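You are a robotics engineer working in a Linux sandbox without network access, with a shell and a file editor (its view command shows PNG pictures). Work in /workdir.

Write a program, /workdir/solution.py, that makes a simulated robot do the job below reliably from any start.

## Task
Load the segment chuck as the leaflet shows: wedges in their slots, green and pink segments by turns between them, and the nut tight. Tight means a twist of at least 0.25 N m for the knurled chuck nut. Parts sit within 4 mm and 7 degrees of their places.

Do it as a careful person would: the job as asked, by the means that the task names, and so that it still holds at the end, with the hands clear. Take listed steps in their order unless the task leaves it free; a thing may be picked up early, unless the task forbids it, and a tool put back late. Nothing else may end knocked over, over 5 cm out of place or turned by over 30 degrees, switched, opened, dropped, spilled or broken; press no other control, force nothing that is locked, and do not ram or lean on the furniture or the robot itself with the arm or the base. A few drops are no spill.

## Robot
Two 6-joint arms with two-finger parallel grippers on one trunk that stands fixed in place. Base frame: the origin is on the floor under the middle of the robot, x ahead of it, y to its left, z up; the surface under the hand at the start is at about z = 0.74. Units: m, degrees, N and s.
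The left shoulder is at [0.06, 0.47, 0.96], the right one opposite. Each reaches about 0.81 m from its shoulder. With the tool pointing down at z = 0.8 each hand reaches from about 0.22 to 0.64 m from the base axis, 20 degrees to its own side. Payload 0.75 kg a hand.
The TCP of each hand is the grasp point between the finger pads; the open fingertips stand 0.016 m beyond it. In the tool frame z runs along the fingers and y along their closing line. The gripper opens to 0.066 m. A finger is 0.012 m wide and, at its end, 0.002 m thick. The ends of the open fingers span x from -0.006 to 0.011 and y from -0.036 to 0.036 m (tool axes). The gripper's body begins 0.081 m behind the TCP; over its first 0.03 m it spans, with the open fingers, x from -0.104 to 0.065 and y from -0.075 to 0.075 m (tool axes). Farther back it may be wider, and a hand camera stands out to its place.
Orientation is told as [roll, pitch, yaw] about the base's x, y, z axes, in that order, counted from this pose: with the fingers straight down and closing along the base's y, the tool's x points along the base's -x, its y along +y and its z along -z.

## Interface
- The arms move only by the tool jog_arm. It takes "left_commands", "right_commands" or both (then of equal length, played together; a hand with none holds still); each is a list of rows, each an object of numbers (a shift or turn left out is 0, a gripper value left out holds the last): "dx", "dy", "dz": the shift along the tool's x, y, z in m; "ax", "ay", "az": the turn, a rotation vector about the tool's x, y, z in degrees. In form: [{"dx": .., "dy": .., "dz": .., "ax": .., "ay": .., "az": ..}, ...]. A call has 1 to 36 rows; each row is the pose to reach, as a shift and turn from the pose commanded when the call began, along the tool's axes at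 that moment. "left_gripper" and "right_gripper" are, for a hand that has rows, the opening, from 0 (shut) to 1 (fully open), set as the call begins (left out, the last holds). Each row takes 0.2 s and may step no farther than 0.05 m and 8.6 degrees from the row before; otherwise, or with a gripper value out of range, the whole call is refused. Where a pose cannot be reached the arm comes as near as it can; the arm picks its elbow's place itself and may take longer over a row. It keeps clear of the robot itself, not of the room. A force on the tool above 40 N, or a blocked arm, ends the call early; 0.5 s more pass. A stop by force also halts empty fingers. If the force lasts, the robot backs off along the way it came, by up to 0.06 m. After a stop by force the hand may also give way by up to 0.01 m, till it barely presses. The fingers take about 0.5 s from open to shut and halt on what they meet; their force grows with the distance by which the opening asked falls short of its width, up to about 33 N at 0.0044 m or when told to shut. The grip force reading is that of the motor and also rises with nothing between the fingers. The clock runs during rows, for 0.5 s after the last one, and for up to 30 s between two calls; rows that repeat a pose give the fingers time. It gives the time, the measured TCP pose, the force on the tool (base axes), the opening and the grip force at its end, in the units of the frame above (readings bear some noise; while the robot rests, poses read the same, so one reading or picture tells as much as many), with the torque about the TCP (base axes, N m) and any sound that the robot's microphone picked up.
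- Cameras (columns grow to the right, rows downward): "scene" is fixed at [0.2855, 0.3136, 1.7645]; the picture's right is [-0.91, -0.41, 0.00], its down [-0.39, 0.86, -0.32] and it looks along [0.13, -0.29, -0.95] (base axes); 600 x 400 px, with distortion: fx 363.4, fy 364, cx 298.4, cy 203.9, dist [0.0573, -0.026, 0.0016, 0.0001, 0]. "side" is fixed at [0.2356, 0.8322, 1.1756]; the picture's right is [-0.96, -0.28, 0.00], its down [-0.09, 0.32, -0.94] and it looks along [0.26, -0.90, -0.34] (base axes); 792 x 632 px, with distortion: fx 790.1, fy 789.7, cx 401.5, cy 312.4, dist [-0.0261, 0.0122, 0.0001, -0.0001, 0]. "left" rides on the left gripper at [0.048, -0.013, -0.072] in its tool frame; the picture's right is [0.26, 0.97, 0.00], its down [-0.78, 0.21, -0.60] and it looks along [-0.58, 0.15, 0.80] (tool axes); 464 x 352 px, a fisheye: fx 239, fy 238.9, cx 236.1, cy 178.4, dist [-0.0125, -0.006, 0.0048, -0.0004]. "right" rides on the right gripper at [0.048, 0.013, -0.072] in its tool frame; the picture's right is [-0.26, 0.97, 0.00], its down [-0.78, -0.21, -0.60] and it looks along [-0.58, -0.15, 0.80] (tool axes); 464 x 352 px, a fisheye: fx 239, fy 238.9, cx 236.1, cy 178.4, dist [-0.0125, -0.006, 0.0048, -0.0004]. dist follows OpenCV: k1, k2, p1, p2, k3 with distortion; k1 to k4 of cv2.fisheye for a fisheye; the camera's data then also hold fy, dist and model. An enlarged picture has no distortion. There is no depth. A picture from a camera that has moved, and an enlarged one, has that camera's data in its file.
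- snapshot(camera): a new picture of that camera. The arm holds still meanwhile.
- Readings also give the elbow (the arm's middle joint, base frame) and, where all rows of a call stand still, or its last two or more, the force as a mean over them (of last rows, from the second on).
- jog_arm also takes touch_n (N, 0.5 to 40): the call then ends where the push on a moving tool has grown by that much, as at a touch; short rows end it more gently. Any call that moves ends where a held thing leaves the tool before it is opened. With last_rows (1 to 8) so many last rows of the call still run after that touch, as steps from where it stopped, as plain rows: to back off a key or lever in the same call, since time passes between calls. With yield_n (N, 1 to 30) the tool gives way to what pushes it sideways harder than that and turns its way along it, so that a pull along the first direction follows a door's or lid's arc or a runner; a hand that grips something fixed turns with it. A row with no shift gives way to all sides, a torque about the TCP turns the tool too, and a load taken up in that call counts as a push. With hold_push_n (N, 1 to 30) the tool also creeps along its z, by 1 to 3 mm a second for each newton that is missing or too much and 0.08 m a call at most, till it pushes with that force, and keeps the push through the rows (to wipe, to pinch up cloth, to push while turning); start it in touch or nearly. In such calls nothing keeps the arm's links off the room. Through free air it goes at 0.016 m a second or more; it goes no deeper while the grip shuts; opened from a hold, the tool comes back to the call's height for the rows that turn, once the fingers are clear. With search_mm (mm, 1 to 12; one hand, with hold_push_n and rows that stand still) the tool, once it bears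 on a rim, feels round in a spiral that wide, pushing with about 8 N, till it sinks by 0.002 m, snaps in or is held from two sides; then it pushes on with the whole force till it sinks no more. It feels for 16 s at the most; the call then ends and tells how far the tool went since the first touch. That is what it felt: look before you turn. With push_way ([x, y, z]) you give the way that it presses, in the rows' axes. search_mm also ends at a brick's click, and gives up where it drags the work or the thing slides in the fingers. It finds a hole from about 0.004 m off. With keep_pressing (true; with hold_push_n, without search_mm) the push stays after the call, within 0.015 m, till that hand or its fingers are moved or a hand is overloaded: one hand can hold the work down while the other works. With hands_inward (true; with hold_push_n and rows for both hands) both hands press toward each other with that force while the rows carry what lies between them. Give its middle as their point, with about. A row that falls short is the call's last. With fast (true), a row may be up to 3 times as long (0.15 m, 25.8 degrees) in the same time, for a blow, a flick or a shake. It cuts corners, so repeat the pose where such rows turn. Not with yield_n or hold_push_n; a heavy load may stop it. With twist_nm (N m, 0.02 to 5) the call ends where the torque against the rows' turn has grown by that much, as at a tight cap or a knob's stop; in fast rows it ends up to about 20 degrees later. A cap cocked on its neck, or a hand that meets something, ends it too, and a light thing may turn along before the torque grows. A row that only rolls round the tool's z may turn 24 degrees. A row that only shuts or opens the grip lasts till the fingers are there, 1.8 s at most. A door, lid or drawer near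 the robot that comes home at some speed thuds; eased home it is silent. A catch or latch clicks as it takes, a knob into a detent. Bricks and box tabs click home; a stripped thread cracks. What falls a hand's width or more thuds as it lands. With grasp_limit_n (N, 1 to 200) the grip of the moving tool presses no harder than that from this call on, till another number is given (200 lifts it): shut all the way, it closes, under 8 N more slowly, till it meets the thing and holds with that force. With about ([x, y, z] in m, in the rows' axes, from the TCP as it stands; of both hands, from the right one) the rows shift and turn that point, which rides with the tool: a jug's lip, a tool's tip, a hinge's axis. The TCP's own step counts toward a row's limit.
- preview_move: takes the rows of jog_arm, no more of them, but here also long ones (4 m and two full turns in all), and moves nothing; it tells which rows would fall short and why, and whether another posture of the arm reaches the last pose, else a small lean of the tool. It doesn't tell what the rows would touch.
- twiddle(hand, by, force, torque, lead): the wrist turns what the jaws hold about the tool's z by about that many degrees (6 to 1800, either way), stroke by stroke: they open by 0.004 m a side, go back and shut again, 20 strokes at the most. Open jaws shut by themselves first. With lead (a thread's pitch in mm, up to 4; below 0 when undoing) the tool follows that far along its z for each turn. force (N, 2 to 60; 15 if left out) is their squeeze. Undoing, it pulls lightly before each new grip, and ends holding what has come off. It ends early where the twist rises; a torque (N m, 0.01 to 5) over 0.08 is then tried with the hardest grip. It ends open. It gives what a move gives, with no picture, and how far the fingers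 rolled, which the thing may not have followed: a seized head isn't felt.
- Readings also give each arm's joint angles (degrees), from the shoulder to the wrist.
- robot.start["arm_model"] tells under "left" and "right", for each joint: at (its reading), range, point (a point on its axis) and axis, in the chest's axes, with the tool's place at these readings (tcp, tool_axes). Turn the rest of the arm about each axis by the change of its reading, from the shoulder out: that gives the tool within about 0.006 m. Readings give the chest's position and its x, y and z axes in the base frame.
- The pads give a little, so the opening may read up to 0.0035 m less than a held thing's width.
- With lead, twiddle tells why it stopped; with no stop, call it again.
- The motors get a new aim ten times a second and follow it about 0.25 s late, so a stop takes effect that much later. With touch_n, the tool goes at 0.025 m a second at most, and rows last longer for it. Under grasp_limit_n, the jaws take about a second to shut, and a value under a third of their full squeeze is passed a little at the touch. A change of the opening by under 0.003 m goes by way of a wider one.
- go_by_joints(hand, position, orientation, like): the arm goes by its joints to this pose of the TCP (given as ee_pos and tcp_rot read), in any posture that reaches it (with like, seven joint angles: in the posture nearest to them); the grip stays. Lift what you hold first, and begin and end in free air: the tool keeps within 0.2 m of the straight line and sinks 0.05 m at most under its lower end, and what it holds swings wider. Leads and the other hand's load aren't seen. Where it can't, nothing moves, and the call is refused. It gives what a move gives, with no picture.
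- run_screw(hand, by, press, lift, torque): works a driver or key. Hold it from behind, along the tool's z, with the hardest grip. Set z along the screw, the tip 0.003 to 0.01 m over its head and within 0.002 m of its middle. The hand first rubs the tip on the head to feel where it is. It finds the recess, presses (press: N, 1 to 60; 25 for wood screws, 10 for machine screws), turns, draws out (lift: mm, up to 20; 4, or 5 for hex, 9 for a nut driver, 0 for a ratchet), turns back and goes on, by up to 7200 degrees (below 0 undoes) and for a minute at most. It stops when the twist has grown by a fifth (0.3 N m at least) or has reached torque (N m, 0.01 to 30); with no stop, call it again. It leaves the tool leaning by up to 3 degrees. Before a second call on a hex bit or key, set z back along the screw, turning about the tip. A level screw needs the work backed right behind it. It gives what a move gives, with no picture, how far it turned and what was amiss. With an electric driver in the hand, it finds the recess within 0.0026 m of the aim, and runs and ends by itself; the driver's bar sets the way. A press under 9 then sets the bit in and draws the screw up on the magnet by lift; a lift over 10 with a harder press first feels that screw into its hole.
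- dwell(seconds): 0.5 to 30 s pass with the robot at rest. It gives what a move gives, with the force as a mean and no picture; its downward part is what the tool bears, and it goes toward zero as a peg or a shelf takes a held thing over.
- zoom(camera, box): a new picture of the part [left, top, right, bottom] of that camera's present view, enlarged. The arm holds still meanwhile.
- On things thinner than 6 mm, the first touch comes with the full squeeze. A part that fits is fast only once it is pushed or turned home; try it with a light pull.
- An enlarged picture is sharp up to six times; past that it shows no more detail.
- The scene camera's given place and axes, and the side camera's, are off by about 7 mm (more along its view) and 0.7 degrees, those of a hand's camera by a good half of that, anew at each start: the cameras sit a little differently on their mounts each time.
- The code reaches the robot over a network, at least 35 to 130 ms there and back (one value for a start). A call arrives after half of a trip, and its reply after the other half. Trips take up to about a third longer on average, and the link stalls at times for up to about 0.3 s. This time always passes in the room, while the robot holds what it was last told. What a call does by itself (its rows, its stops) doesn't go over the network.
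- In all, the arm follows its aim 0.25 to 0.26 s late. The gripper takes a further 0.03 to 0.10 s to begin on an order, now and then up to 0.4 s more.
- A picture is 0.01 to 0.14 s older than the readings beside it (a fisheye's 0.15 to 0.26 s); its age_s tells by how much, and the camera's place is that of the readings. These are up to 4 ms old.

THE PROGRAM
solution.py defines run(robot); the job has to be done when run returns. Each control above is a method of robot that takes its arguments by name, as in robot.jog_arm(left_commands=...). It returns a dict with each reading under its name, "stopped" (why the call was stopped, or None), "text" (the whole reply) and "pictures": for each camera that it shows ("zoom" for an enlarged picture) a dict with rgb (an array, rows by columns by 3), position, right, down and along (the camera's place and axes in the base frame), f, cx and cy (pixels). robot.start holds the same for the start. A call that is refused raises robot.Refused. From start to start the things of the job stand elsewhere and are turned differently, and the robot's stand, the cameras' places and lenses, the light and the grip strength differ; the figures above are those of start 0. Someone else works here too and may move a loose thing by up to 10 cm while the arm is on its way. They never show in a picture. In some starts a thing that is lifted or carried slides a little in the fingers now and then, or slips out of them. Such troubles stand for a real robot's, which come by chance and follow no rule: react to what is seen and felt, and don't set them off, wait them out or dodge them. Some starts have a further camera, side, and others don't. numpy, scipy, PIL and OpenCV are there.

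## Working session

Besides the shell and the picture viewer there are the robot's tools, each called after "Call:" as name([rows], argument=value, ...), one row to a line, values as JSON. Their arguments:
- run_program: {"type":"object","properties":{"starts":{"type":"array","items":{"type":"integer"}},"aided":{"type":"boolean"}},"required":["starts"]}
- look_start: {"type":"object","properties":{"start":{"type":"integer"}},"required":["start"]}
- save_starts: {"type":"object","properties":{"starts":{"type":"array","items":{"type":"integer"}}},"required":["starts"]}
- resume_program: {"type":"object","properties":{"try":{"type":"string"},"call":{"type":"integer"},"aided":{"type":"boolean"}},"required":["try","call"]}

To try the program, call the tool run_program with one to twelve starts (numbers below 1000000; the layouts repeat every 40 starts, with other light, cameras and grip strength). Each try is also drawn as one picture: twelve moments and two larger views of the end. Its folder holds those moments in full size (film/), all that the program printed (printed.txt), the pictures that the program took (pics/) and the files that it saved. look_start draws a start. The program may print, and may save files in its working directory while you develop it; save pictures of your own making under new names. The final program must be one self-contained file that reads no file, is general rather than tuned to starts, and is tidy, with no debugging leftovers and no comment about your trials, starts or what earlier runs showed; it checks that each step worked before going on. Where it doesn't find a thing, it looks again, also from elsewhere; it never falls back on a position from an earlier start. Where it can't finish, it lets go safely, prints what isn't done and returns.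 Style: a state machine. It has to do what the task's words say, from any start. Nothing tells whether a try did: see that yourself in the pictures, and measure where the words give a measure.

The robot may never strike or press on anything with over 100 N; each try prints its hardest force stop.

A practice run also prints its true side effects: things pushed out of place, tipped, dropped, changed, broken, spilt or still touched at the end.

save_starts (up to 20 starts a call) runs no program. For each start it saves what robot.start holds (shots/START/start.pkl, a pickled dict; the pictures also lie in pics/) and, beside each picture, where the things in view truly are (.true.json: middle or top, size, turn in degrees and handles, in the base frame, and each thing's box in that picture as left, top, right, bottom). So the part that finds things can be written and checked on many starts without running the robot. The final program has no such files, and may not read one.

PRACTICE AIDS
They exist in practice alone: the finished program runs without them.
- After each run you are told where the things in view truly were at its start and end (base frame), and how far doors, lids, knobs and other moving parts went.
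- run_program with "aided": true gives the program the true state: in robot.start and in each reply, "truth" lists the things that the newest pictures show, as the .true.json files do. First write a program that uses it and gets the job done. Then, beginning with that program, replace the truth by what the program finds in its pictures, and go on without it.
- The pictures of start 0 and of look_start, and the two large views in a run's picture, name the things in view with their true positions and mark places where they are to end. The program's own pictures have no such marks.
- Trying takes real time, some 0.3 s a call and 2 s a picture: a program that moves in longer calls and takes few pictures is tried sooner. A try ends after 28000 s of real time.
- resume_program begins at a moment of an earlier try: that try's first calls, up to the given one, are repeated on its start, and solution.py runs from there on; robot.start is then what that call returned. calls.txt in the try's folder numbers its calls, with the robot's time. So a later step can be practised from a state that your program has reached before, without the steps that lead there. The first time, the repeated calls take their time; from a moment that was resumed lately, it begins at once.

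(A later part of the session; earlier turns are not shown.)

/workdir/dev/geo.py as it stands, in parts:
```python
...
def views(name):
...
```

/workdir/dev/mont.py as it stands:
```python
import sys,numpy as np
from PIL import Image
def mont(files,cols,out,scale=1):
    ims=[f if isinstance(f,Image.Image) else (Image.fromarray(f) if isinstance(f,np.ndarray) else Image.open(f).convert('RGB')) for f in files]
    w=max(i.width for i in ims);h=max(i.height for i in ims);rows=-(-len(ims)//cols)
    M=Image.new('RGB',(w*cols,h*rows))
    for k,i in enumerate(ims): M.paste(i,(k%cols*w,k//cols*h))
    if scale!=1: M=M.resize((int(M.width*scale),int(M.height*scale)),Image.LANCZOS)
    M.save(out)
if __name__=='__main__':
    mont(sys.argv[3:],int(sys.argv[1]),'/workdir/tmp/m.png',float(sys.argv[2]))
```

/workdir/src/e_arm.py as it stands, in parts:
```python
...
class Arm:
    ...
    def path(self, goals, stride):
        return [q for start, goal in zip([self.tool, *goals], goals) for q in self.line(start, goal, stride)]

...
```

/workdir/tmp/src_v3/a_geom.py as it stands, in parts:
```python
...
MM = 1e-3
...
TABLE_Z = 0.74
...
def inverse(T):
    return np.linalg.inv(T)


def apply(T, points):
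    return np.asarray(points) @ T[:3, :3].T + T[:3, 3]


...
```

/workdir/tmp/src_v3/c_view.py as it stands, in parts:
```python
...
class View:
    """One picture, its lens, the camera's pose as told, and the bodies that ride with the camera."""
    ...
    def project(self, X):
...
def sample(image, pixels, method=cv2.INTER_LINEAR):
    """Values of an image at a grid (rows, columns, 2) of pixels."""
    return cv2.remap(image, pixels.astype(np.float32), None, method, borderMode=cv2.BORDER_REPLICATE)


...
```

```bash
cd /workdir && cat dev/hooks.py dev/truth_survey.py dev/build.py dev/ld.py dev/lk.py dev/summ.py dev/seg.sh dev/simplan.py; ls runs | tail -30; ls runs/016_start114 runs/016_start114/states | head -150
```

```text
# ======== development hooks
import sys, pickle, time, os, traceback, io
np.set_printoptions(linewidth=200, suppress=True, precision=2)
_KIND={'chuck body':'chuck','brass wedge':'wedge','coarse grinding segment':'green','fine grinding segment':'pink','clamp plate':'plate','thrust collar':'collar','knurled chuck nut':'nut'}
_LOG=[];_S=dict(t=0,n=0,calls=0,pic=0)
def _things(r):
    T=r.get('truth');return T['things'] if isinstance(T,dict) else T
class _Robot:
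    def __init__(s,r): s._r=r;s.start=r.start;s.Refused=r.Refused;_LOG.append(('start',{},r.start))
    def __getattr__(s,n):
        f=getattr(s._r,n)
        def g(**k):
            r=f(**k);_S['calls']+=1;_S['t']=r.get('t',_S['t']);_S['last']=r
            if r.get('pictures'): _S['lastpic']=r
            _LOG.append((n,k,{a:b for a,b in r.items() if a!='pictures'}))
            if r.get('stopped') or 'sound' in r or 'heard' in r.get('text',''): print('  !! call',_S['calls'],r.get('stopped'),[l for l in r['text'].split('\n') if 'sound' in l or 'heard' in l])
            return r
        return g
def _overlay(view,camera,bodies,k=1.5):
    im=cv2.resize((255*(view.rgb/255.)**.7).astype(np.uint8),None,fx=k,fy=k,interpolation=cv2.INTER_CUBIC)
    for b in bodies:
        P=visible_edges(view,camera,b,list(bodies))[0]
        if len(P):
            for p in view.project(apply(inverse(camera)@b.T,P)): cv2.circle(im,tuple(int(round(x)) for x in ((p+.5)*k-.5)),1,(255,0,255),-1)
    return im
def _u(d): return np.r_[d[:3]/MM,d[3:]/DEG].round(1)
_look=look;_fit=fit_edges;_learn=Arm.learn;_ml=measure_load;_pic=Arm.picture
def _learn2(a,fit):
    _S['fit']=fit;_S['d']=difference(a.camera,fit.camera);_learn(a,fit)
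Arm.learn=_learn2
def _pic2(a):
    v=_pic(a);_S['view']=v;return v
Arm.picture=_pic2
def measure_load(a,b,v):
    T=a.load.T;h=a.hold;s=_ml(a,b,v);_S['load']=f'load {s:.2f} {_u(difference(T,a.load.T))}'+(' SLID' if h is not a.hold else '');return s
def look(a,b,focus=None):
    _S.update(fit=None,load='');_S['n']+=1;n=_S['n'];t0=time.process_time()
    before=pickle.dumps(dict(cam=a.camera,room=a.camera_spread(),mount=a.mount,gap=a.gap,load=a.load and (a.load.kind,a.load.T),bodies=[(x.kind,x.T,x in b.loose,x is focus) for x in b.bodies()]))
    try: r=_look(a,b,focus)
    finally:
        v=_S['view'];f=_S['fit'];os.makedirs('looks',exist_ok=True)
        pickle.dump((pickle.loads(before),_S['lastpic']),open(f'looks/{n:03d}.pkl','wb'))
        v.riders=v.riders[:2]
        cv2.imwrite(f'looks/{n:03d}.jpg',_overlay(v,a.camera,b.bodies()+([a.load.at(a.tool@a.load.T)] if a.load else []))[...,::-1])
        print(f'  look {n} c{_S["calls"]} {a.side[0]}',_S['load'],'NOFIT' if f is None else f'cam {_u(_S["d"])} '+' '.join(f'{x.kind[:2]}{s:.2f}/{c:.0f}' for x,s,c in zip(f.bodies,f.support,f.counts) if c>25),f'{time.process_time()-t0:.1f}s')
    return r
_follow=Arm.follow
def _follow2(a,path,*x,**k):
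    q0=a.q;_follow(a,path,*x,**k)
    e=a.tool[:3,3]-a.true_pose(path[-1])[:3,3]
    print(f'    mv c{_S["calls"]} {len(path)}r to {(a.tool[:3,3]/MM-(0,0,740)).round(1)} err {(e/MM).round(1)} dq {((path[-1]-q0)/DEG).round(1)} eq {((a.q-path[-1])/DEG).round(2)} F {_S["last"][a.side+"_force"]} g {a.gap/MM:.1f}'+(f' foot {((a.tool@a.load.T)[2,3]-.74)/MM:.1f}' if a.load else ''))
Arm.follow=_follow2
def _wrap(name):
    f=getattr(Job,name)
    def g(s):
        print(f'== {name} t={_S["t"]} c{_S["calls"]}',(s.pick.arm.side,s.pick.part.kind,s.pick.part.T[:2,3],s.pick.place,'lean',round(np.arccos(np.clip(-(s.pick.part.T@s.pick.tool)[2,2],-1,1))/DEG),'w',s.pick.width,'cost',round(s.pick.cost,1)) if name=='take' else '',flush=True)
        return f(s)
    setattr(Job,name,g)
for _n in STATES if 'STATES' in globals() else [n for n in 'survey calibrate plan take drag seat set_down start_nut reach_nut turn_nut tighten recover inspect finish give_up search'.split() if hasattr(Job,n)]: _wrap(_n)
_ph=Job.press_home
def _ph2(s,arm,goal):
    r=_ph(s,arm,goal);print('  home',r,_u(difference(goal,arm.tool@arm.load.T)));return r
Job.press_home=_ph2
def _rel(b):
    T=_things(_S['lastpic']);c=[t for t in T if t['name']=='chuck body']
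    if c:
        C=flat_pose(*c[0]['centre'][:2],c[0]['yaw']*DEG)
        print('  truth in chuck',' '.join(f"{_KIND[t['name']][:2]}(r{norm(p[:2])/MM:.0f} a{np.arctan2(p[1],p[0])/DEG:.0f} z{t['foot_top_z'][0]/MM-740:.0f} t{t['tilt']})" for t in T[1:] for p in [apply(inverse(C),t['centre'])] if norm(p[:2])<.11))
_plan=Job.plan
def _plan2(s):
    if s.bench.seated:
        k,b=list(s.bench.seated.items())[-1];print('  seated',k,_u(difference(s.bench.place_pose(k),b.T)))
        if _S['lastpic'].get('truth'): _rel(s.bench)
    return _plan(s)
Job.plan=_plan2
def _end(j):
    r=j.robot.snapshot(camera='scene')
    if not r.get('truth'): return
    T=_things(r);c=T[0];C=flat_pose(*c['centre'][:2],c['yaw']*DEG);worst=[0,0];bad=[];cols={}
    for t in T[1:]:
        k=_KIND[t['name']];p=apply(inverse(C),t['centre']);a=np.arctan2(p[1],p[0])/DEG;o=30*(k in('green','pink'))
        n=round((a-o)/60);g=heading(np.array((n*60+o)*DEG))*dict(wedge=.064,green=.0775,pink=.0775).get(k,0)+UP*dict(wedge=.031,green=.058,pink=.058,plate=.059,collar=.076,nut=.090)[k]
        d=norm(p-g)/MM;e=np.hypot(t['tilt'],0 if k in ROUND else wrap((t['yaw']-c['yaw']-n*60-o)*DEG)/DEG)
        if d>3.5 or e>6: bad.append(f'{k}:{d:.0f}mm/{e:.0f}')
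        else: worst=np.maximum(worst,(d,e))
        if o: cols[n%6]=k[0]
    print('END',''.join(cols.get(n,'-') for n in range(6)),worst.round(1) if len(bad)<15 else '','BAD' if bad else 'ok',*bad[:4])
_roll=Arm.roll
def _roll2(a,angle,*x,**k):
    r=_roll(a,angle,*x,**k);print(f'    roll c{_S["calls"]} {angle/DEG:.0f} q5 {a.q[5]/DEG:.0f} twist {a.twist:.2f} g {a.gap/MM:.1f} F {a.force}',r);return r
Arm.roll=_roll2
def run(robot):
    old=sys.stdout;sys.stdout=open('out.txt','w',buffering=1)
    try:
        _S['job']=j=Job(_Robot(robot));j.run(j.survey);_end(j)
    except BaseException: print(traceback.format_exc())
    finally:
        sys.stdout=old;pickle.dump(_LOG,open('log.pkl','wb'))
        print(''.join(l[:90].strip()+'; ' for l in open('out.txt') if l[0] not in ' =')[-200:])
def _dump(j,name):
    bd=lambda b:b and (b.kind,b.T)
    d=dict(state=name,arms=[{k:(bd(v) if k=='load' else v) for k,v in vars(a).items() if k not in('robot','chain')} for a in j.arms],
      chuck=bd(j.bench.chuck),leaflet=j.bench.leaflet and j.bench.leaflet.T,edge=j.bench.edge,loose=[bd(b) for b in j.bench.loose],seated={k:bd(b) for k,b in j.bench.seated.items()},
      pick=j.pick and (j.pick.cost,j.arms.index(j.pick.arm),bd(j.pick.part),*j.pick[3:]),rest={k:v for k,v in vars(j).items() if k not in('robot','arms','bench','pick')})
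    os.makedirs('states',exist_ok=True);pickle.dump(d,open(f'states/{_S["calls"]}_{name}.pkl','wb'))
def _restore(robot,f):
    d=pickle.load(open(f,'rb'));j=Job.__new__(Job);vars(j).update(d['rest']);j.robot=robot;bd=lambda b:b and Body(*b)
    st=pickle.load(open(f.split('/states')[0]+'/log.pkl','rb'))[0][2] if 'arm_model' not in robot.start else robot.start
    j.arms=[]
    for v in d['arms']:
        a=Arm.__new__(Arm);vars(a).update(v);a.robot=robot;a.chain=Chain(st['arm_model'][a.side],st['chest position']);a.load=bd(v['load']);j.arms.append(a)
    b=j.bench=Bench();b.chuck=bd(d['chuck']);b.leaflet=None if d['leaflet'] is None else leaflet_body(d['leaflet'][:2,3],yaw_of(d['leaflet']));b.edge=d['edge']
    b.loose=[bd(x) for x in d['loose']];b.seated={k:bd(x) for k,x in d['seated'].items()}
    p=d['pick'];j.pick=p and Pick(p[0],j.arms[p[1]],min(b.bodies()+[bd(p[2])],key=lambda x:norm((x.T-p[2][1]).ravel())+(x.kind!=p[2][0])),*p[3:])
    _S['calls']=int(f.split('/')[-1].split('_')[0])
    return j,getattr(j,d['state'])
def _wrap2(name):
    f=getattr(Job,name)
    def g(s):
        _dump(s,name)
        if _S['t']>LIMIT: print('TIME LIMIT');return None
        return f(s)
    setattr(Job,name,g)
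LIMIT=globals().get('LIMIT',1700)
for _n in [n for n in 'survey plan start_nut recover inspect seat set_down'.split() if hasattr(Job,n)]: _wrap2(_n)
if 'RESUME' in globals():
    def run(robot):
        old=sys.stdout;sys.stdout=open('out.txt','w',buffering=1)
        try:
            j,state=_restore(_Robot(robot),RESUME);_S['job']=j;j.run(state);_end(j)
        except BaseException: print(traceback.format_exc())
        finally:
            sys.stdout=old;pickle.dump(_LOG,open('log.pkl','wb'))
            print(''.join(l for l in open('out.txt') if l[0] not in ' =')[-600:])

def survey(robot,bench):
    r=robot.snapshot(camera='scene');T=r['truth'];T=T['things'] if isinstance(T,dict) else T
    P=[r]
    for i in range(3):
        for j in range(3): P.append(robot.zoom(camera='scene',box=[i*195,j*130,i*195+210,j*130+140]))
    pickle.dump(P,open(f'survey_{_S["calls"]:03d}.pkl','wb'))
    B=[Body(_KIND[t['name']],flat_pose(*t['centre'][:2],t['yaw']*DEG)) for t in T]
    for t in T:
        if t['tilt']>5: print('tilted',t['name'],t['centre'],t['tilt']);raise SystemExit
    old=bench.chuck;bench.chuck=B[0]
    if old is not None: bench.chuck.T=bench.chuck.T@pose(R=rot(UP*round((yaw_of(old.T)-yaw_of(B[0].T))/DEG/60)*60*DEG))
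    bench.loose=[b for b in B[1:] if norm(b.T[:2,3]-B[0].T[:2,3])>.1];bench.seated={}
    for b,t in zip(B[1:],T[1:]):
        if b not in bench.loose:
            b.T[2,3]=t['foot_top_z'][0]
            k=min((k for k in PLACES if k[0]=={'wedge':'slot','green':'pocket','pink':'pocket'}.get(b.kind,b.kind)),key=lambda k:norm((bench.chuck.T@PLACES[k].pose-b.T)[:3,3]));bench.seated[k]=b
    bench.edge=.24;bench.leaflet=leaflet_body((.76,0),0)
    print('  chuck',T[0]['centre'],T[0]['yaw'])
import sys,glob
src=''.join(open(f).read() for f in sorted(glob.glob('/workdir/src/[a-y]_*.py')))
if 'final' not in sys.argv:
    for n in sys.argv[1:]: src+='\n'+open(f'/workdir/dev/{n}.py').read()
    src+=open('/workdir/dev/hooks.py').read()
open('/workdir/solution.py','w').write(src);compile(src,'s','exec');print(len(src.split('\n')),'lines')
import glob,sys,pickle,json,os
sys.path.insert(0,'/workdir/dev')
from mont import mont
for _f in sorted(glob.glob('/workdir/src/[a-y]_*.py')): exec(compile(open(_f).read(),_f,'exec'))
np.set_printoptions(linewidth=200,suppress=True,precision=2)
KIND={'chuck body':'chuck','brass wedge':'wedge','coarse grinding segment':'green','fine grinding segment':'pink','clamp plate':'plate','thrust collar':'collar','knurled chuck nut':'nut'}
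def truth(s): return [Body(KIND[t['name']],flat_pose(*t['centre'][:2],t['yaw']*DEG)) for t in json.load(open(f'/workdir/shots/{s%40}/pics/000_scene.true.json'))['things']]
def overlay(view,camera,bodies,others=(),k=2,gamma=.7):
    im=cv2.resize((255*(view.rgb/255.)**gamma).astype(np.uint8),None,fx=k,fy=k,interpolation=cv2.INTER_CUBIC)
    for b in bodies:
        P,_,_=visible_edges(view,camera,b,list(bodies)+list(others))
        if len(P):
            for p in view.project(apply(inverse(camera)@b.T,P)):
                cv2.circle(im,tuple(int(round(x)) for x in ((p+.5)*k-.5)),1,(255,0,255) if b.kind!='finger' else (0,255,255),-1)
    return im
def rpy2R(r): return Rotation.from_euler('xyz',r,degrees=True).as_matrix()@np.diag([-1.,1,-1])
def toolof(r,a): return pose(r[a+'_ee_pos'],rpy2R(r[a+'_tcp_rot']))
from ld import *
def loadlook(run,n):
    st,r=pickle.load(open(f'/workdir/runs/{run}/looks/{n:03d}.pkl','rb'))
    side=[k for k in r['pictures']][0]
    V=View(r['pictures'][side],finger_bodies(inverse(st['mount']),st['gap']))
    st['B']=[Body(k,T) for k,T,_,_ in st['bodies']];st['side']=side;st['r']=r
    return st,V
U=np.r_[[1e3]*3,[57.3]*3]
import re,sys
for run in sys.argv[1:]:
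    out=[];cur=None
    for l in open(f'/workdir/runs/{run}/out.txt'):
        if l.startswith('== '):
            st=l.split()[1];t=float(l.split()[2][2:])
            if st=='take':
                m=re.search(r"\('(\w)\w+', '(\w\w)\w*', .*?\]\), (None|\('\w+', (\d)\)), 'lean', (\d+)",l)
                out.append(f"\n {t:.0f} {l.split()[3]} {m[1]} {m[2]}{m[4] or '-'} L{m[5]}" if len(out)%1==5 else f"| {t:.0f} {m[1]}.{m[2]}{m[4] or '-'} L{m[5]}")
            elif st not in('plan','seat','turn_nut'): out.append(st.upper()[:4]+(f'@{t:.0f}' if st in('tighten','inspect','finish') else ''))
        elif l.startswith('  home'): out.append('h' if 'True' in l else 'H!')
        elif 'SLID' in l: out.append('s')
        elif l.startswith('  retry'): out.append('R')
        elif l[0] not in ' T': out.append('['+re.sub(r'the (left|right) arm stopped in row \d+ .*?: ','',l.strip())[:46]+']')
    print(run,' '.join(out))
#!/bin/bash
# seg.sh RUN PATTERN before after
grep -m1 -B$3 -A$4 -E "$2" /workdir/runs/$1/out.txt | sed -E 's/ dq \[[^]]*\]//; s/ eq \[[^]]*\]//; s/np.float64//g; s/ +/ /g; s/\[ /[/g; s/; the commanded pose.*//' | cut -c1-${5:-150}
from ld import *
import time
class FakeRobot:
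    def __init__(s,n): s.start=pickle.load(open(f'/workdir/shots/{n}/start.pkl','rb'))
rng=np.random.default_rng(0)
lo,hi=map(int,sys.argv[1:3])
for s in range(lo,hi):
    t0=time.time();r=FakeRobot(s);arms=[Arm(r,a) for a in('left','right')]
    for a in arms: a.errors[:6]=rng.uniform(-3.5,3.5,6)*DEG
    B=truth(s);b=Bench();b.chuck=B[0];b.loose=B[1:];b.edge=.23;b.leaflet=leaflet_body(B[0].T[:3,3]+(.19,0,0),0)
    b.leaflet=leaflet_body((.8,0),0)
    p,bl=plan_drag(b,arms);p0=b.chuck.T[:2,3].copy();out=[]
    if p is not None:
        b.lane=[b.chuck.at(shifted(b.chuck.T,(p-b.chuck.T[:3,3])*k)) for k in (.25,.5,.75,1)]
        for x in bl:
            pk=relay_pick(b,arms,x);b.loose.remove(x);c,T=best_staging(b,pk.arm,*staging_values(b,arms,x.kind),pk.tool,pk.width);b.loose.append(Body(x.kind,T));out.append(f'<{x.kind} {pk.cost:.0f}>')
        b.lane=[];pk=drag_pick(b,arms,p);out.append(f'D{pk.arm.side[0]}{np.arccos(-pk.tool[2,2])/DEG:.0f},{pk.cost:.0f}')
    if p is not None: b.chuck=b.chuck.at(pose(p,b.chuck.T[:3,:3]))
    while (k:=b.next_kind()) and len(out)<30:
        pk=plan_pick(b,arms,k)
        if pk is None: out.append('STUCK '+k);break
        b.loose.remove(pk.part);lean=np.arccos(np.clip(-pk.tool[2,2],-1,1))/DEG
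        if pk.place: b.seated[pk.place]=Body(k,b.place_pose(pk.place));out.append(f'{k[0]}{pk.arm.side[0].upper()}{lean:.0f}')
        else:
            c,T=best_staging(b,pk.arm,*staging_values(b,arms,k),pk.tool,pk.width);b.loose.append(Body(k,T));out.append(f'[{k[0]}{pk.arm.side[0].upper()}{lean:.0f} w{pk.width*1e3:.0f} c{pk.cost:.0f}]')
    print(s,np.array([norm(b.chuck.T[:2,3]-a.chain.shoulder[:2]) for a in arms]),' '.join(out),f'{time.time()-t0:.0f}s',flush=True)
007_start40
007_start41
007_start53
007_start63
008_start41
008_start53
010_start40
010_start41
010_start53
010_start63
011_start40
011_start41
011_start53
011_start63
012_start41
013_start41
014_start41
015_start63
016_start101
016_start106
016_start114
016_start116
016_start119
016_start80
016_start82
016_start83
016_start89
016_start90
016_start97
016_start98
runs/016_start114:
calls.txt
film
film.png
log.pkl
looks
out.txt
pics
printed.txt
solution.py
states
survey_012.pkl
survey_063.pkl
survey_087.pkl
survey_116.pkl
survey_223.pkl
survey_426.pkl

runs/016_start114/states:
0_survey.pkl
104_survey.pkl
116_plan.pkl
124_seat.pkl
139_plan.pkl
147_seat.pkl
159_plan.pkl
169_seat.pkl
181_plan.pkl
190_seat.pkl
204_plan.pkl
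208_recover.pkl
212_survey.pkl
21_plan.pkl
223_plan.pkl
231_seat.pkl
245_plan.pkl
253_seat.pkl
267_plan.pkl
279_seat.pkl
293_plan.pkl
304_set_down.pkl
30_set_down.pkl
313_plan.pkl
321_seat.pkl
338_plan.pkl
347_set_down.pkl
355_plan.pkl
366_seat.pkl
378_plan.pkl
387_seat.pkl
38_plan.pkl
402_plan.pkl
410_seat.pkl
411_recover.pkl
415_survey.pkl
52_survey.pkl
63_plan.pkl
76_survey.pkl
87_plan.pkl
```

```bash
cd /workdir && python3 dev/summ.py $(ls runs|grep ^016) | cut -c1-900; grep -h "heard" runs/016*/out.txt | cut -c1-170 | head -20
```

```text
016_start101 SURV CALI | 31 l.ch- L24 DRAG SURV | 74 r.we2 L0 h | 109 r.we1 L0 s s h | 155 r.we3 L8 s s s s H! s s s s h | 211 r.we4 L8 s h | 251 r.we0 L16 h | 283 r.we5 L16 h | 314 l.gr5 L8 h | 358 l.gr1 L16 s h | 392 l.gr- L48 SET_ | 417 r.gr3 L8 s s h | 464 l.pi0 L8 s h | 506 l.pi4 L16 h | 541 l.pi2 L40 h | 577 l.pl0 L16 [the chuck is not where it should be] RECO SET_ | 620 l.pl0 L16 [the chuck is not where it should be] RECO SET_ | 662 l.pl0 L16 [the chuck is not where it should be] RECO SET_ | 707 l.pl0 L16 [the chuck is not where it should be] RECO SET_ | 747 l.pl0 L16 [the held thing left the tool; the commanded po] RECO SURV | 780 l.pl0 L16 [the chuck is not where it should be] RECO SET_ | 820 l.pl0 L16 [the chuck is not where it should be] RECO SET_ | 856 l.pl0 L16 [the chuck is not where it should be] RECO SET_ | 891 l.pl0 L16 [the chuck is not where it should be] RECO SET_ | 9
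016_start106 SURV CALI | 31 r.we- L0 SET_ | 55 l.co- L0 SET_ | 90 r.ch- L0 DRAG SURV | 123 r.ch- L0 DRAG SURV | 154 l.ch- L24 DRAG SURV | 198 r.we5 L0 h | 228 r.we0 L8 h | 265 r.we4 L0 h | 301 r.we1 L8 s h | 349 r.we3 L16 H! H! s h | 412 r.we2 L16 h | 454 l.gr1 L8 h | 500 l.gr5 L24 h | 540 l.gr3 L16 h | 597 l.pi2 L0 h | 634 l.pi4 L8 h | 666 l.pi- L37 SET_ s [the pink is not where it should be] RECO SURV | 710 r.pi0 L8 h | 746 l.pl0 L8 h | 792 l.co0 L8 h | 831 r.nu0 L0 STAR TIGH@961 FINI@971 [twist 0.4382917605639084 nut 0.000764457482991] [END pgpgpg [1.9 1. ] ok]
016_start114 SURV CALI | 32 l.pi- L8 SET_ | 62 r.ch- L0 DRAG SURV | 95 r.ch- L8 DRAG SURV | 124 l.ch- L32 DRAG SURV | 163 r.we1 L0 s s h | 194 r.we0 L0 h | 225 r.we5 L0 h | 261 r.we2 L16 s h | 296 r.we3 L16 [the wedge is not where it should be] RECO SURV | 314 r.we4 L16 h | 350 r.we3 L16 s h | 384 l.gr3 L32 h | 433 l.gr- L48 SET_ | 467 l.gr5 L16 h | 508 l.gr- L48 SET_ | 539 r.gr1 L24 h | 583 l.pi4 L8 h | 624 l.pi2 L16 [the held thing left the tool; the commanded po] RECO SURV [tilted fine grinding segment [0.328, 0.346, 0.] [SystemExit] []
016_start116 SURV CALI | 32 l.ch- L0 DRAG SURV | 76 l.co- L0 SET_ | 116 l.ch- L0 DRAG SURV | 155 r.we1 L8 h | 186 r.we0 L0 h | 233 r.we2 L0 s h | 268 r.we5 L24 h | 312 r.we4 L24 h | 346 r.we3 L40 SET_ | 375 r.we3 L24 h | 411 l.gr0 L8 h | 459 l.gr2 L16 s s s s s s h | 516 l.gr4 L16 h | 558 l.pi5 L0 h | 597 l.pi3 L8 h | 630 l.pi1 L24 h | 678 l.pl0 L8 [the chuck is not where it should be] RECO SET_ | 717 l.pl0 L8 h | 753 l.co0 L0 h | 800 r.nu0 L0 STAR [the nut did not take the thread] RECO [the held thing left the tool; the commanded po] RECO SURV REAC TIGH@971 FINI@987 [twist 0.425563023762189 nut 6.4529670389945615] [END gpgpgp [1.6 1. ] ok]
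016_start119 SURV CALI | 32 l.pl- L8 SET_ | 68 l.ch- L32 DRAG SURV | 120 r.we4 L0 h | 159 r.we3 L0 h | 194 r.we5 L8 h | 221 r.we0 L24 h | 252 r.we2 L24 h | 290 r.we- L40 SET_ | 315 r.we1 L24 h | 350 l.gr2 L16 h | 394 l.gr0 L8 h | 429 l.gr4 L40 h | 466 l.pi1 L0 h | 501 l.pi3 L16 h | 538 l.pi5 L32 h | 573 l.pl0 L8 h | 611 r.co0 L16 h | 654 r.nu0 L0 s STAR TIGH@784 FINI@804 [twist 0.4498846595819681 nut 0.001021711258569] [END gpgpgp [2.2 1. ] ok]
016_start80 SURV CALI | 32 l.pi- L0 SET_ | 63 l.ch- L32 DRAG SURV | 110 r.we5 L0 [the held thing left the tool; the commanded po] RECO SURV | 140 r.we0 L0 s s h | 173 r.we5 L0 [the held thing left the tool; the commanded po] RECO SURV | 209 r.we5 L0 s h | 254 r.we4 L0 h | 288 r.we1 L16 h | 331 r.we3 L16 s h | 377 r.we2 L32 h | 424 l.gr3 L8 h | 474 l.gr1 L24 h | 504 l.gr- L16 SET_ | 530 l.gr5 L24 h | 573 l.pi2 L8 s h | 624 l.pi4 L16 h | 659 l.pi0 L24 h | 704 l.pl0 L8 h | 737 r.co0 L8 h | 780 r.nu0 L0 STAR TIGH@919 FINI@941 [twist 0.3478015052993608 nut 0.000692065930171] [END pgpgpg [1.7 1. ] ok]
016_start82 SURV CALI | 32 l.ch- L16 DRAG SURV | 72 r.we5 L0 h | 109 r.we0 L0 h | 139 r.we1 L0 h | 171 r.we4 L8 h | 209 r.we2 L16 h | 244 r.we3 L16 h | 283 l.gr3 L0 h | 329 l.gr5 L16 h | 363 l.gr- L40 SET_ | 392 l.gr1 L32 s h | 444 l.pi4 L8 h | 477 l.pi2 L8 h | 513 r.pi0 L24 h | 558 l.pl0 L16 h | 598 r.co0 L16 h | 637 r.nu0 L0 [the fingers did not close on the nut] RECO SURV | 659 r.nu0 L0 STAR TIGH@792 FINI@815 [twist 0.4245127986343154 nut 0.000159971229261] [END pgpgpg [1.9 1. ] ok]
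016_start83 SURV CALI | 32 l.pi- L8 SET_ | 70 r.ch- L0 DRAG SURV | 104 r.ch- L0 DRAG SURV | 136 l.ch- L32 DRAG SURV | 175 r.we0 L0 s h | 209 r.we5 L0 h | 246 r.we4 L8 h | 291 r.we1 L8 s s h | 327 r.we3 L24 h | 368 r.we2 L24 SET_ s | 464 r.we2 L24 h | 501 l.gr4 L8 s s h | 547 l.gr2 L24 h | 581 l.gr- L40 SET_ s s [the green is not where it should be] RECO SURV [tilted coarse grinding segment [0.022, -0.442,] [SystemExit] []
016_start89 SURV CALI | 32 r.ch- L8 DRAG SURV | 67 r.we3 L0 s h | 100 r.we1 L0 s h | 137 r.we2 L0 h | 171 r.we4 L0 h | 211 r.we0 L8 s h | 247 r.we5 L8 s h | 282 l.gr0 L16 h | 323 r.gr2 L48 h | 365 l.gr- L32 SET_ | 394 l.gr4 L32 h | 434 l.pi1 L24 h | 475 r.pi3 L16 h | 519 l.pi5 L24 h | 559 r.pl0 L16 h | 599 r.co0 L24 h | 642 r.nu0 L0 STAR TIGH@777 FINI@791 [twist 0.42343164643856424 nut 0.00054549650478] [END gpgpgp [3. 1.] ok]
016_start90 SURV CALI | 32 r.co- L0 SET_ | 63 r.ch- L0 DRAG SURV | 105 r.we3 L0 h | 137 r.we2 L8 h | 174 r.we4 L8 h | 209 r.we1 L16 h | 244 r.we5 L24 h | 280 r.we0 L32 h | 318 l.gr1 L32 h | 383 l.gr5 L40 h | 430 l.gr- L48 SET_ | 476 r.gr3 L16 h | 526 l.pi0 L0 h | 571 l.pi2 L24 s h | 619 l.pi4 L32 h | 653 l.pl0 L16 h | 686 r.co0 L0 h | 726 r.nu0 L0 STAR TIGH@861 FINI@891 [twist 0.38202750499185445 nut 0.00139246478247] [END pgpgpg [1.7 2. ] ok]
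016_start97 SURV CALI | 32 l.ch- L8 DRAG SURV | 67 r.we1 L0 s h | 99 r.we5 L0 h | 153 r.we0 L0 s h | 195 r.we2 L8 s h | 225 r.we3 L16 [the held thing left the tool; the commanded po] RECO SURV | 253 r.we3 L16 h | 283 r.we4 L16 h | 323 l.gr3 L0 h | 365 l.gr5 L16 h | 396 l.gr- L40 SET_ | 427 r.gr1 L8 s s s s s h | 509 l.pi4 L8 h | 549 l.pi2 L16 h | 586 l.pi0 L24 H! s s s h | 668 l.pl0 L16 [the chuck is not where it should be] RECO SET_ | 701 l.pl0 L16 h | 734 r.co0 L0 s s h [the held thing left the tool; the commanded po] RECO SURV | 797 r.nu0 L0 STAR TIGH@922 FINI@939 [twist 0.4352167580435662 nut 0.000125972029520] [END pgpgpg [2.7 2. ] ok]
016_start98 SURV CALI | 32 r.ch- L24 DRAG SURV | 69 r.we5 L0 s h | 107 r.we0 L0 h | 140 r.we4 L0 s h | 173 r.we2 L32 h | 205 r.we1 L16 h | 238 r.we- L37 SET_ s | 274 r.we3 L16 s s H! s H! s s s h | 355 l.gr4 L16 h | 403 l.gr2 L0 h | 440 l.gr- L32 SET_ | 472 r.gr0 L8 h | 513 l.pi3 L0 h | 554 l.pi5 L16 h | 635 l.pi1 L24 h | 675 l.pl0 L8 h | 717 r.co0 L8 s s s h | 769 r.nu0 L0 STAR TIGH@913 FINI@939 [twist 0.33442082232956793 nut 0.00153139727496] [END gpgpgp [1.8 2. ] ok]
  !! call 411 stopped in row 15 (left hand): the held thing left the tool; the commanded pose is now the measured one ['heard: thud']
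  !! call 391 None ['heard: thud, thud']
```

```bash
cd /workdir && cat > tmp/tv.py <<'E'
import sys;sys.path.insert(0,'dev')
from ld import *
P=pickle.load(open('runs/016_start114/survey_426.pkl','rb'))
print(P[0].keys(),P[1].keys());print({k:v for k,v in P[0]['pictures']['scene'].items() if k!='rgb'});print({k:v for k,v in P[1]['pictures']['zoom'].items() if k!='rgb'})
T=P[0]['truth'];print(type(T));
for t in (T['things'] if isinstance(T,dict) else T)[:30]: print({k:v for k,v in t.items() if k in('name','centre','yaw','tilt','foot_top_z')})
print(T[0] if not isinstance(T,dict) else T.keys())
E
python3 tmp/tv.py; ls runs/*/survey*.pkl | wc -l
```

```text
dict_keys(['stopped', 'text', 'taken', 'truth', 'pictures']) dict_keys(['stopped', 'text', '2.87 times; it has an f, cx and cy of its own', 'truth', 'pictures'])
{'position': array([ 0.34, -0.46,  1.78]), 'right': array([ 0.82, -0.57,  0.  ]), 'down': array([-0.54, -0.77, -0.34]), 'along': array([ 0.2 ,  0.28, -0.94]), 'f': 325.7, 'cx': 298.4, 'cy': 203.9, 'fy': 326.2, 'dist': array([ 0.06, -0.03,  0.  ,  0.  ,  0.  ]), 'model': 'radial', 'age_s': 0.073}
{'position': array([ 0.34, -0.46,  1.78]), 'right': array([ 0.82, -0.57,  0.  ]), 'down': array([-0.54, -0.77, -0.34]), 'along': array([ 0.2 ,  0.28, -0.94]), 'f': 936.1, 'cx': 841.3, 'cy': 574.9, 'age_s': 0.086}
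<class 'list'>
{'name': 'chuck body', 'centre': [0.349, -0.035, 0.787], 'yaw': -128.0, 'tilt': 0, 'foot_top_z': [0.74, 0.834]}
{'name': 'brass wedge', 'centre': [0.413, -0.043, 0.771], 'yaw': -7.0, 'tilt': 0, 'foot_top_z': [0.756, 0.786]}
{'name': 'coarse grinding segment', 'centre': [0.278, -0.065, 0.798], 'yaw': -158.0, 'tilt': 0, 'foot_top_z': [0.756, 0.841]}
{'name': 'brass wedge', 'centre': [0.389, 0.015, 0.771], 'yaw': 52.0, 'tilt': 0, 'foot_top_z': [0.756, 0.786]}
{'name': 'fine grinding segment', 'centre': [0.501, 0.033, 0.782], 'yaw': 179.0, 'tilt': 0, 'foot_top_z': [0.74, 0.825]}
{'name': 'brass wedge', 'centre': [0.325, 0.025, 0.771], 'yaw': 112.0, 'tilt': 0, 'foot_top_z': [0.756, 0.786]}
{'name': 'coarse grinding segment', 'centre': [0.361, 0.041, 0.798], 'yaw': 82.0, 'tilt': 0, 'foot_top_z': [0.756, 0.841]}
{'name': 'brass wedge', 'centre': [0.286, -0.025, 0.771], 'yaw': 172.0, 'tilt': 0, 'foot_top_z': [0.756, 0.786]}
{'name': 'fine grinding segment', 'centre': [0.328, 0.346, 0.753], 'yaw': -178.0, 'tilt': 90, 'foot_top_z': [0.74, 0.766]}
{'name': 'brass wedge', 'centre': [0.373, -0.094, 0.771], 'yaw': -68.0, 'tilt': 0, 'foot_top_z': [0.756, 0.786]}
{'name': 'coarse grinding segment', 'centre': [0.411, -0.081, 0.798], 'yaw': -37.0, 'tilt': 0, 'foot_top_z': [0.756, 0.841]}
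{'name': 'brass wedge', 'centre': [0.31, -0.085, 0.771], 'yaw': -127.0, 'tilt': 0, 'foot_top_z': [0.756, 0.786]}
{'name': 'fine grinding segment', 'centre': [0.289, 0.013, 0.798], 'yaw': 142.0, 'tilt': 0, 'foot_top_z': [0.756, 0.841]}
{'name': 'clamp plate', 'centre': [0.397, 0.175, 0.753], 'yaw': -11.0, 'tilt': 0, 'foot_top_z': [0.74, 0.766]}
{'name': 'thrust collar', 'centre': [0.373, -0.475, 0.744], 'yaw': -122.0, 'tilt': 0, 'foot_top_z': [0.74, 0.749]}
{'name': 'knurled chuck nut', 'centre': [0.519, -0.42, 0.749], 'yaw': 61.0, 'tilt': 0, 'foot_top_z': [0.74, 0.759]}
{'name': 'chuck body', 'centre': [0.349, -0.035, 0.787], 'size': [0.2, 0.2, 0.094], 'yaw': -128.0, 'tilt': 0, 'foot_top_z': [0.74, 0.834]}
54
```

```bash
cd /workdir && cat > tmp/tv.py <<'E'
import sys;sys.path.insert(0,'dev')
from ld import *
PIXEL=MM
def top_view(views):
    eye=views[0].told[:3,3]
    rows,cols=np.mgrid[0:880,0:1360]
    pts=np.dstack([1.0-rows*PIXEL,0.68-cols*PIXEL,np.full(rows.shape,TABLE_Z)])
    rgb=np.zeros(pts.shape);wt=np.zeros(rows.shape)
    for v in views:
        px=v.project(apply(inverse(v.told),pts))
        w=np.clip(np.minimum(px,v.size-1-px).min(-1),0,30)
        rgb+=sample(v.rgb,px,cv2.INTER_CUBIC)*w[...,None];wt+=w
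    return (rgb/np.maximum(wt,1e-6)[...,None]).astype(np.uint8)
ims=[]
for f in ['016_start114/survey_426','016_start83/'+sorted(x for x in os.listdir('runs/016_start83') if 'survey' in x)[-1][:-4],'016_start116/'+sorted(x for x in os.listdir('runs/016_start116') if 'survey' in x)[-1][:-4],'016_start97/survey_012']:
    P=pickle.load(open(f'runs/{f}.pkl','rb'))
    ims.append(cv2.resize(top_view([View(p['pictures']['zoom']) for p in P[1:]]),None,fx=.7,fy=.7,interpolation=cv2.INTER_AREA))
cv2.imwrite('tmp/o.png',np.vstack([np.hstack(ims[:2]),np.hstack(ims[2:])])[...,::-1])
E
python3 tmp/tv.py
```

```text
(no output)
```

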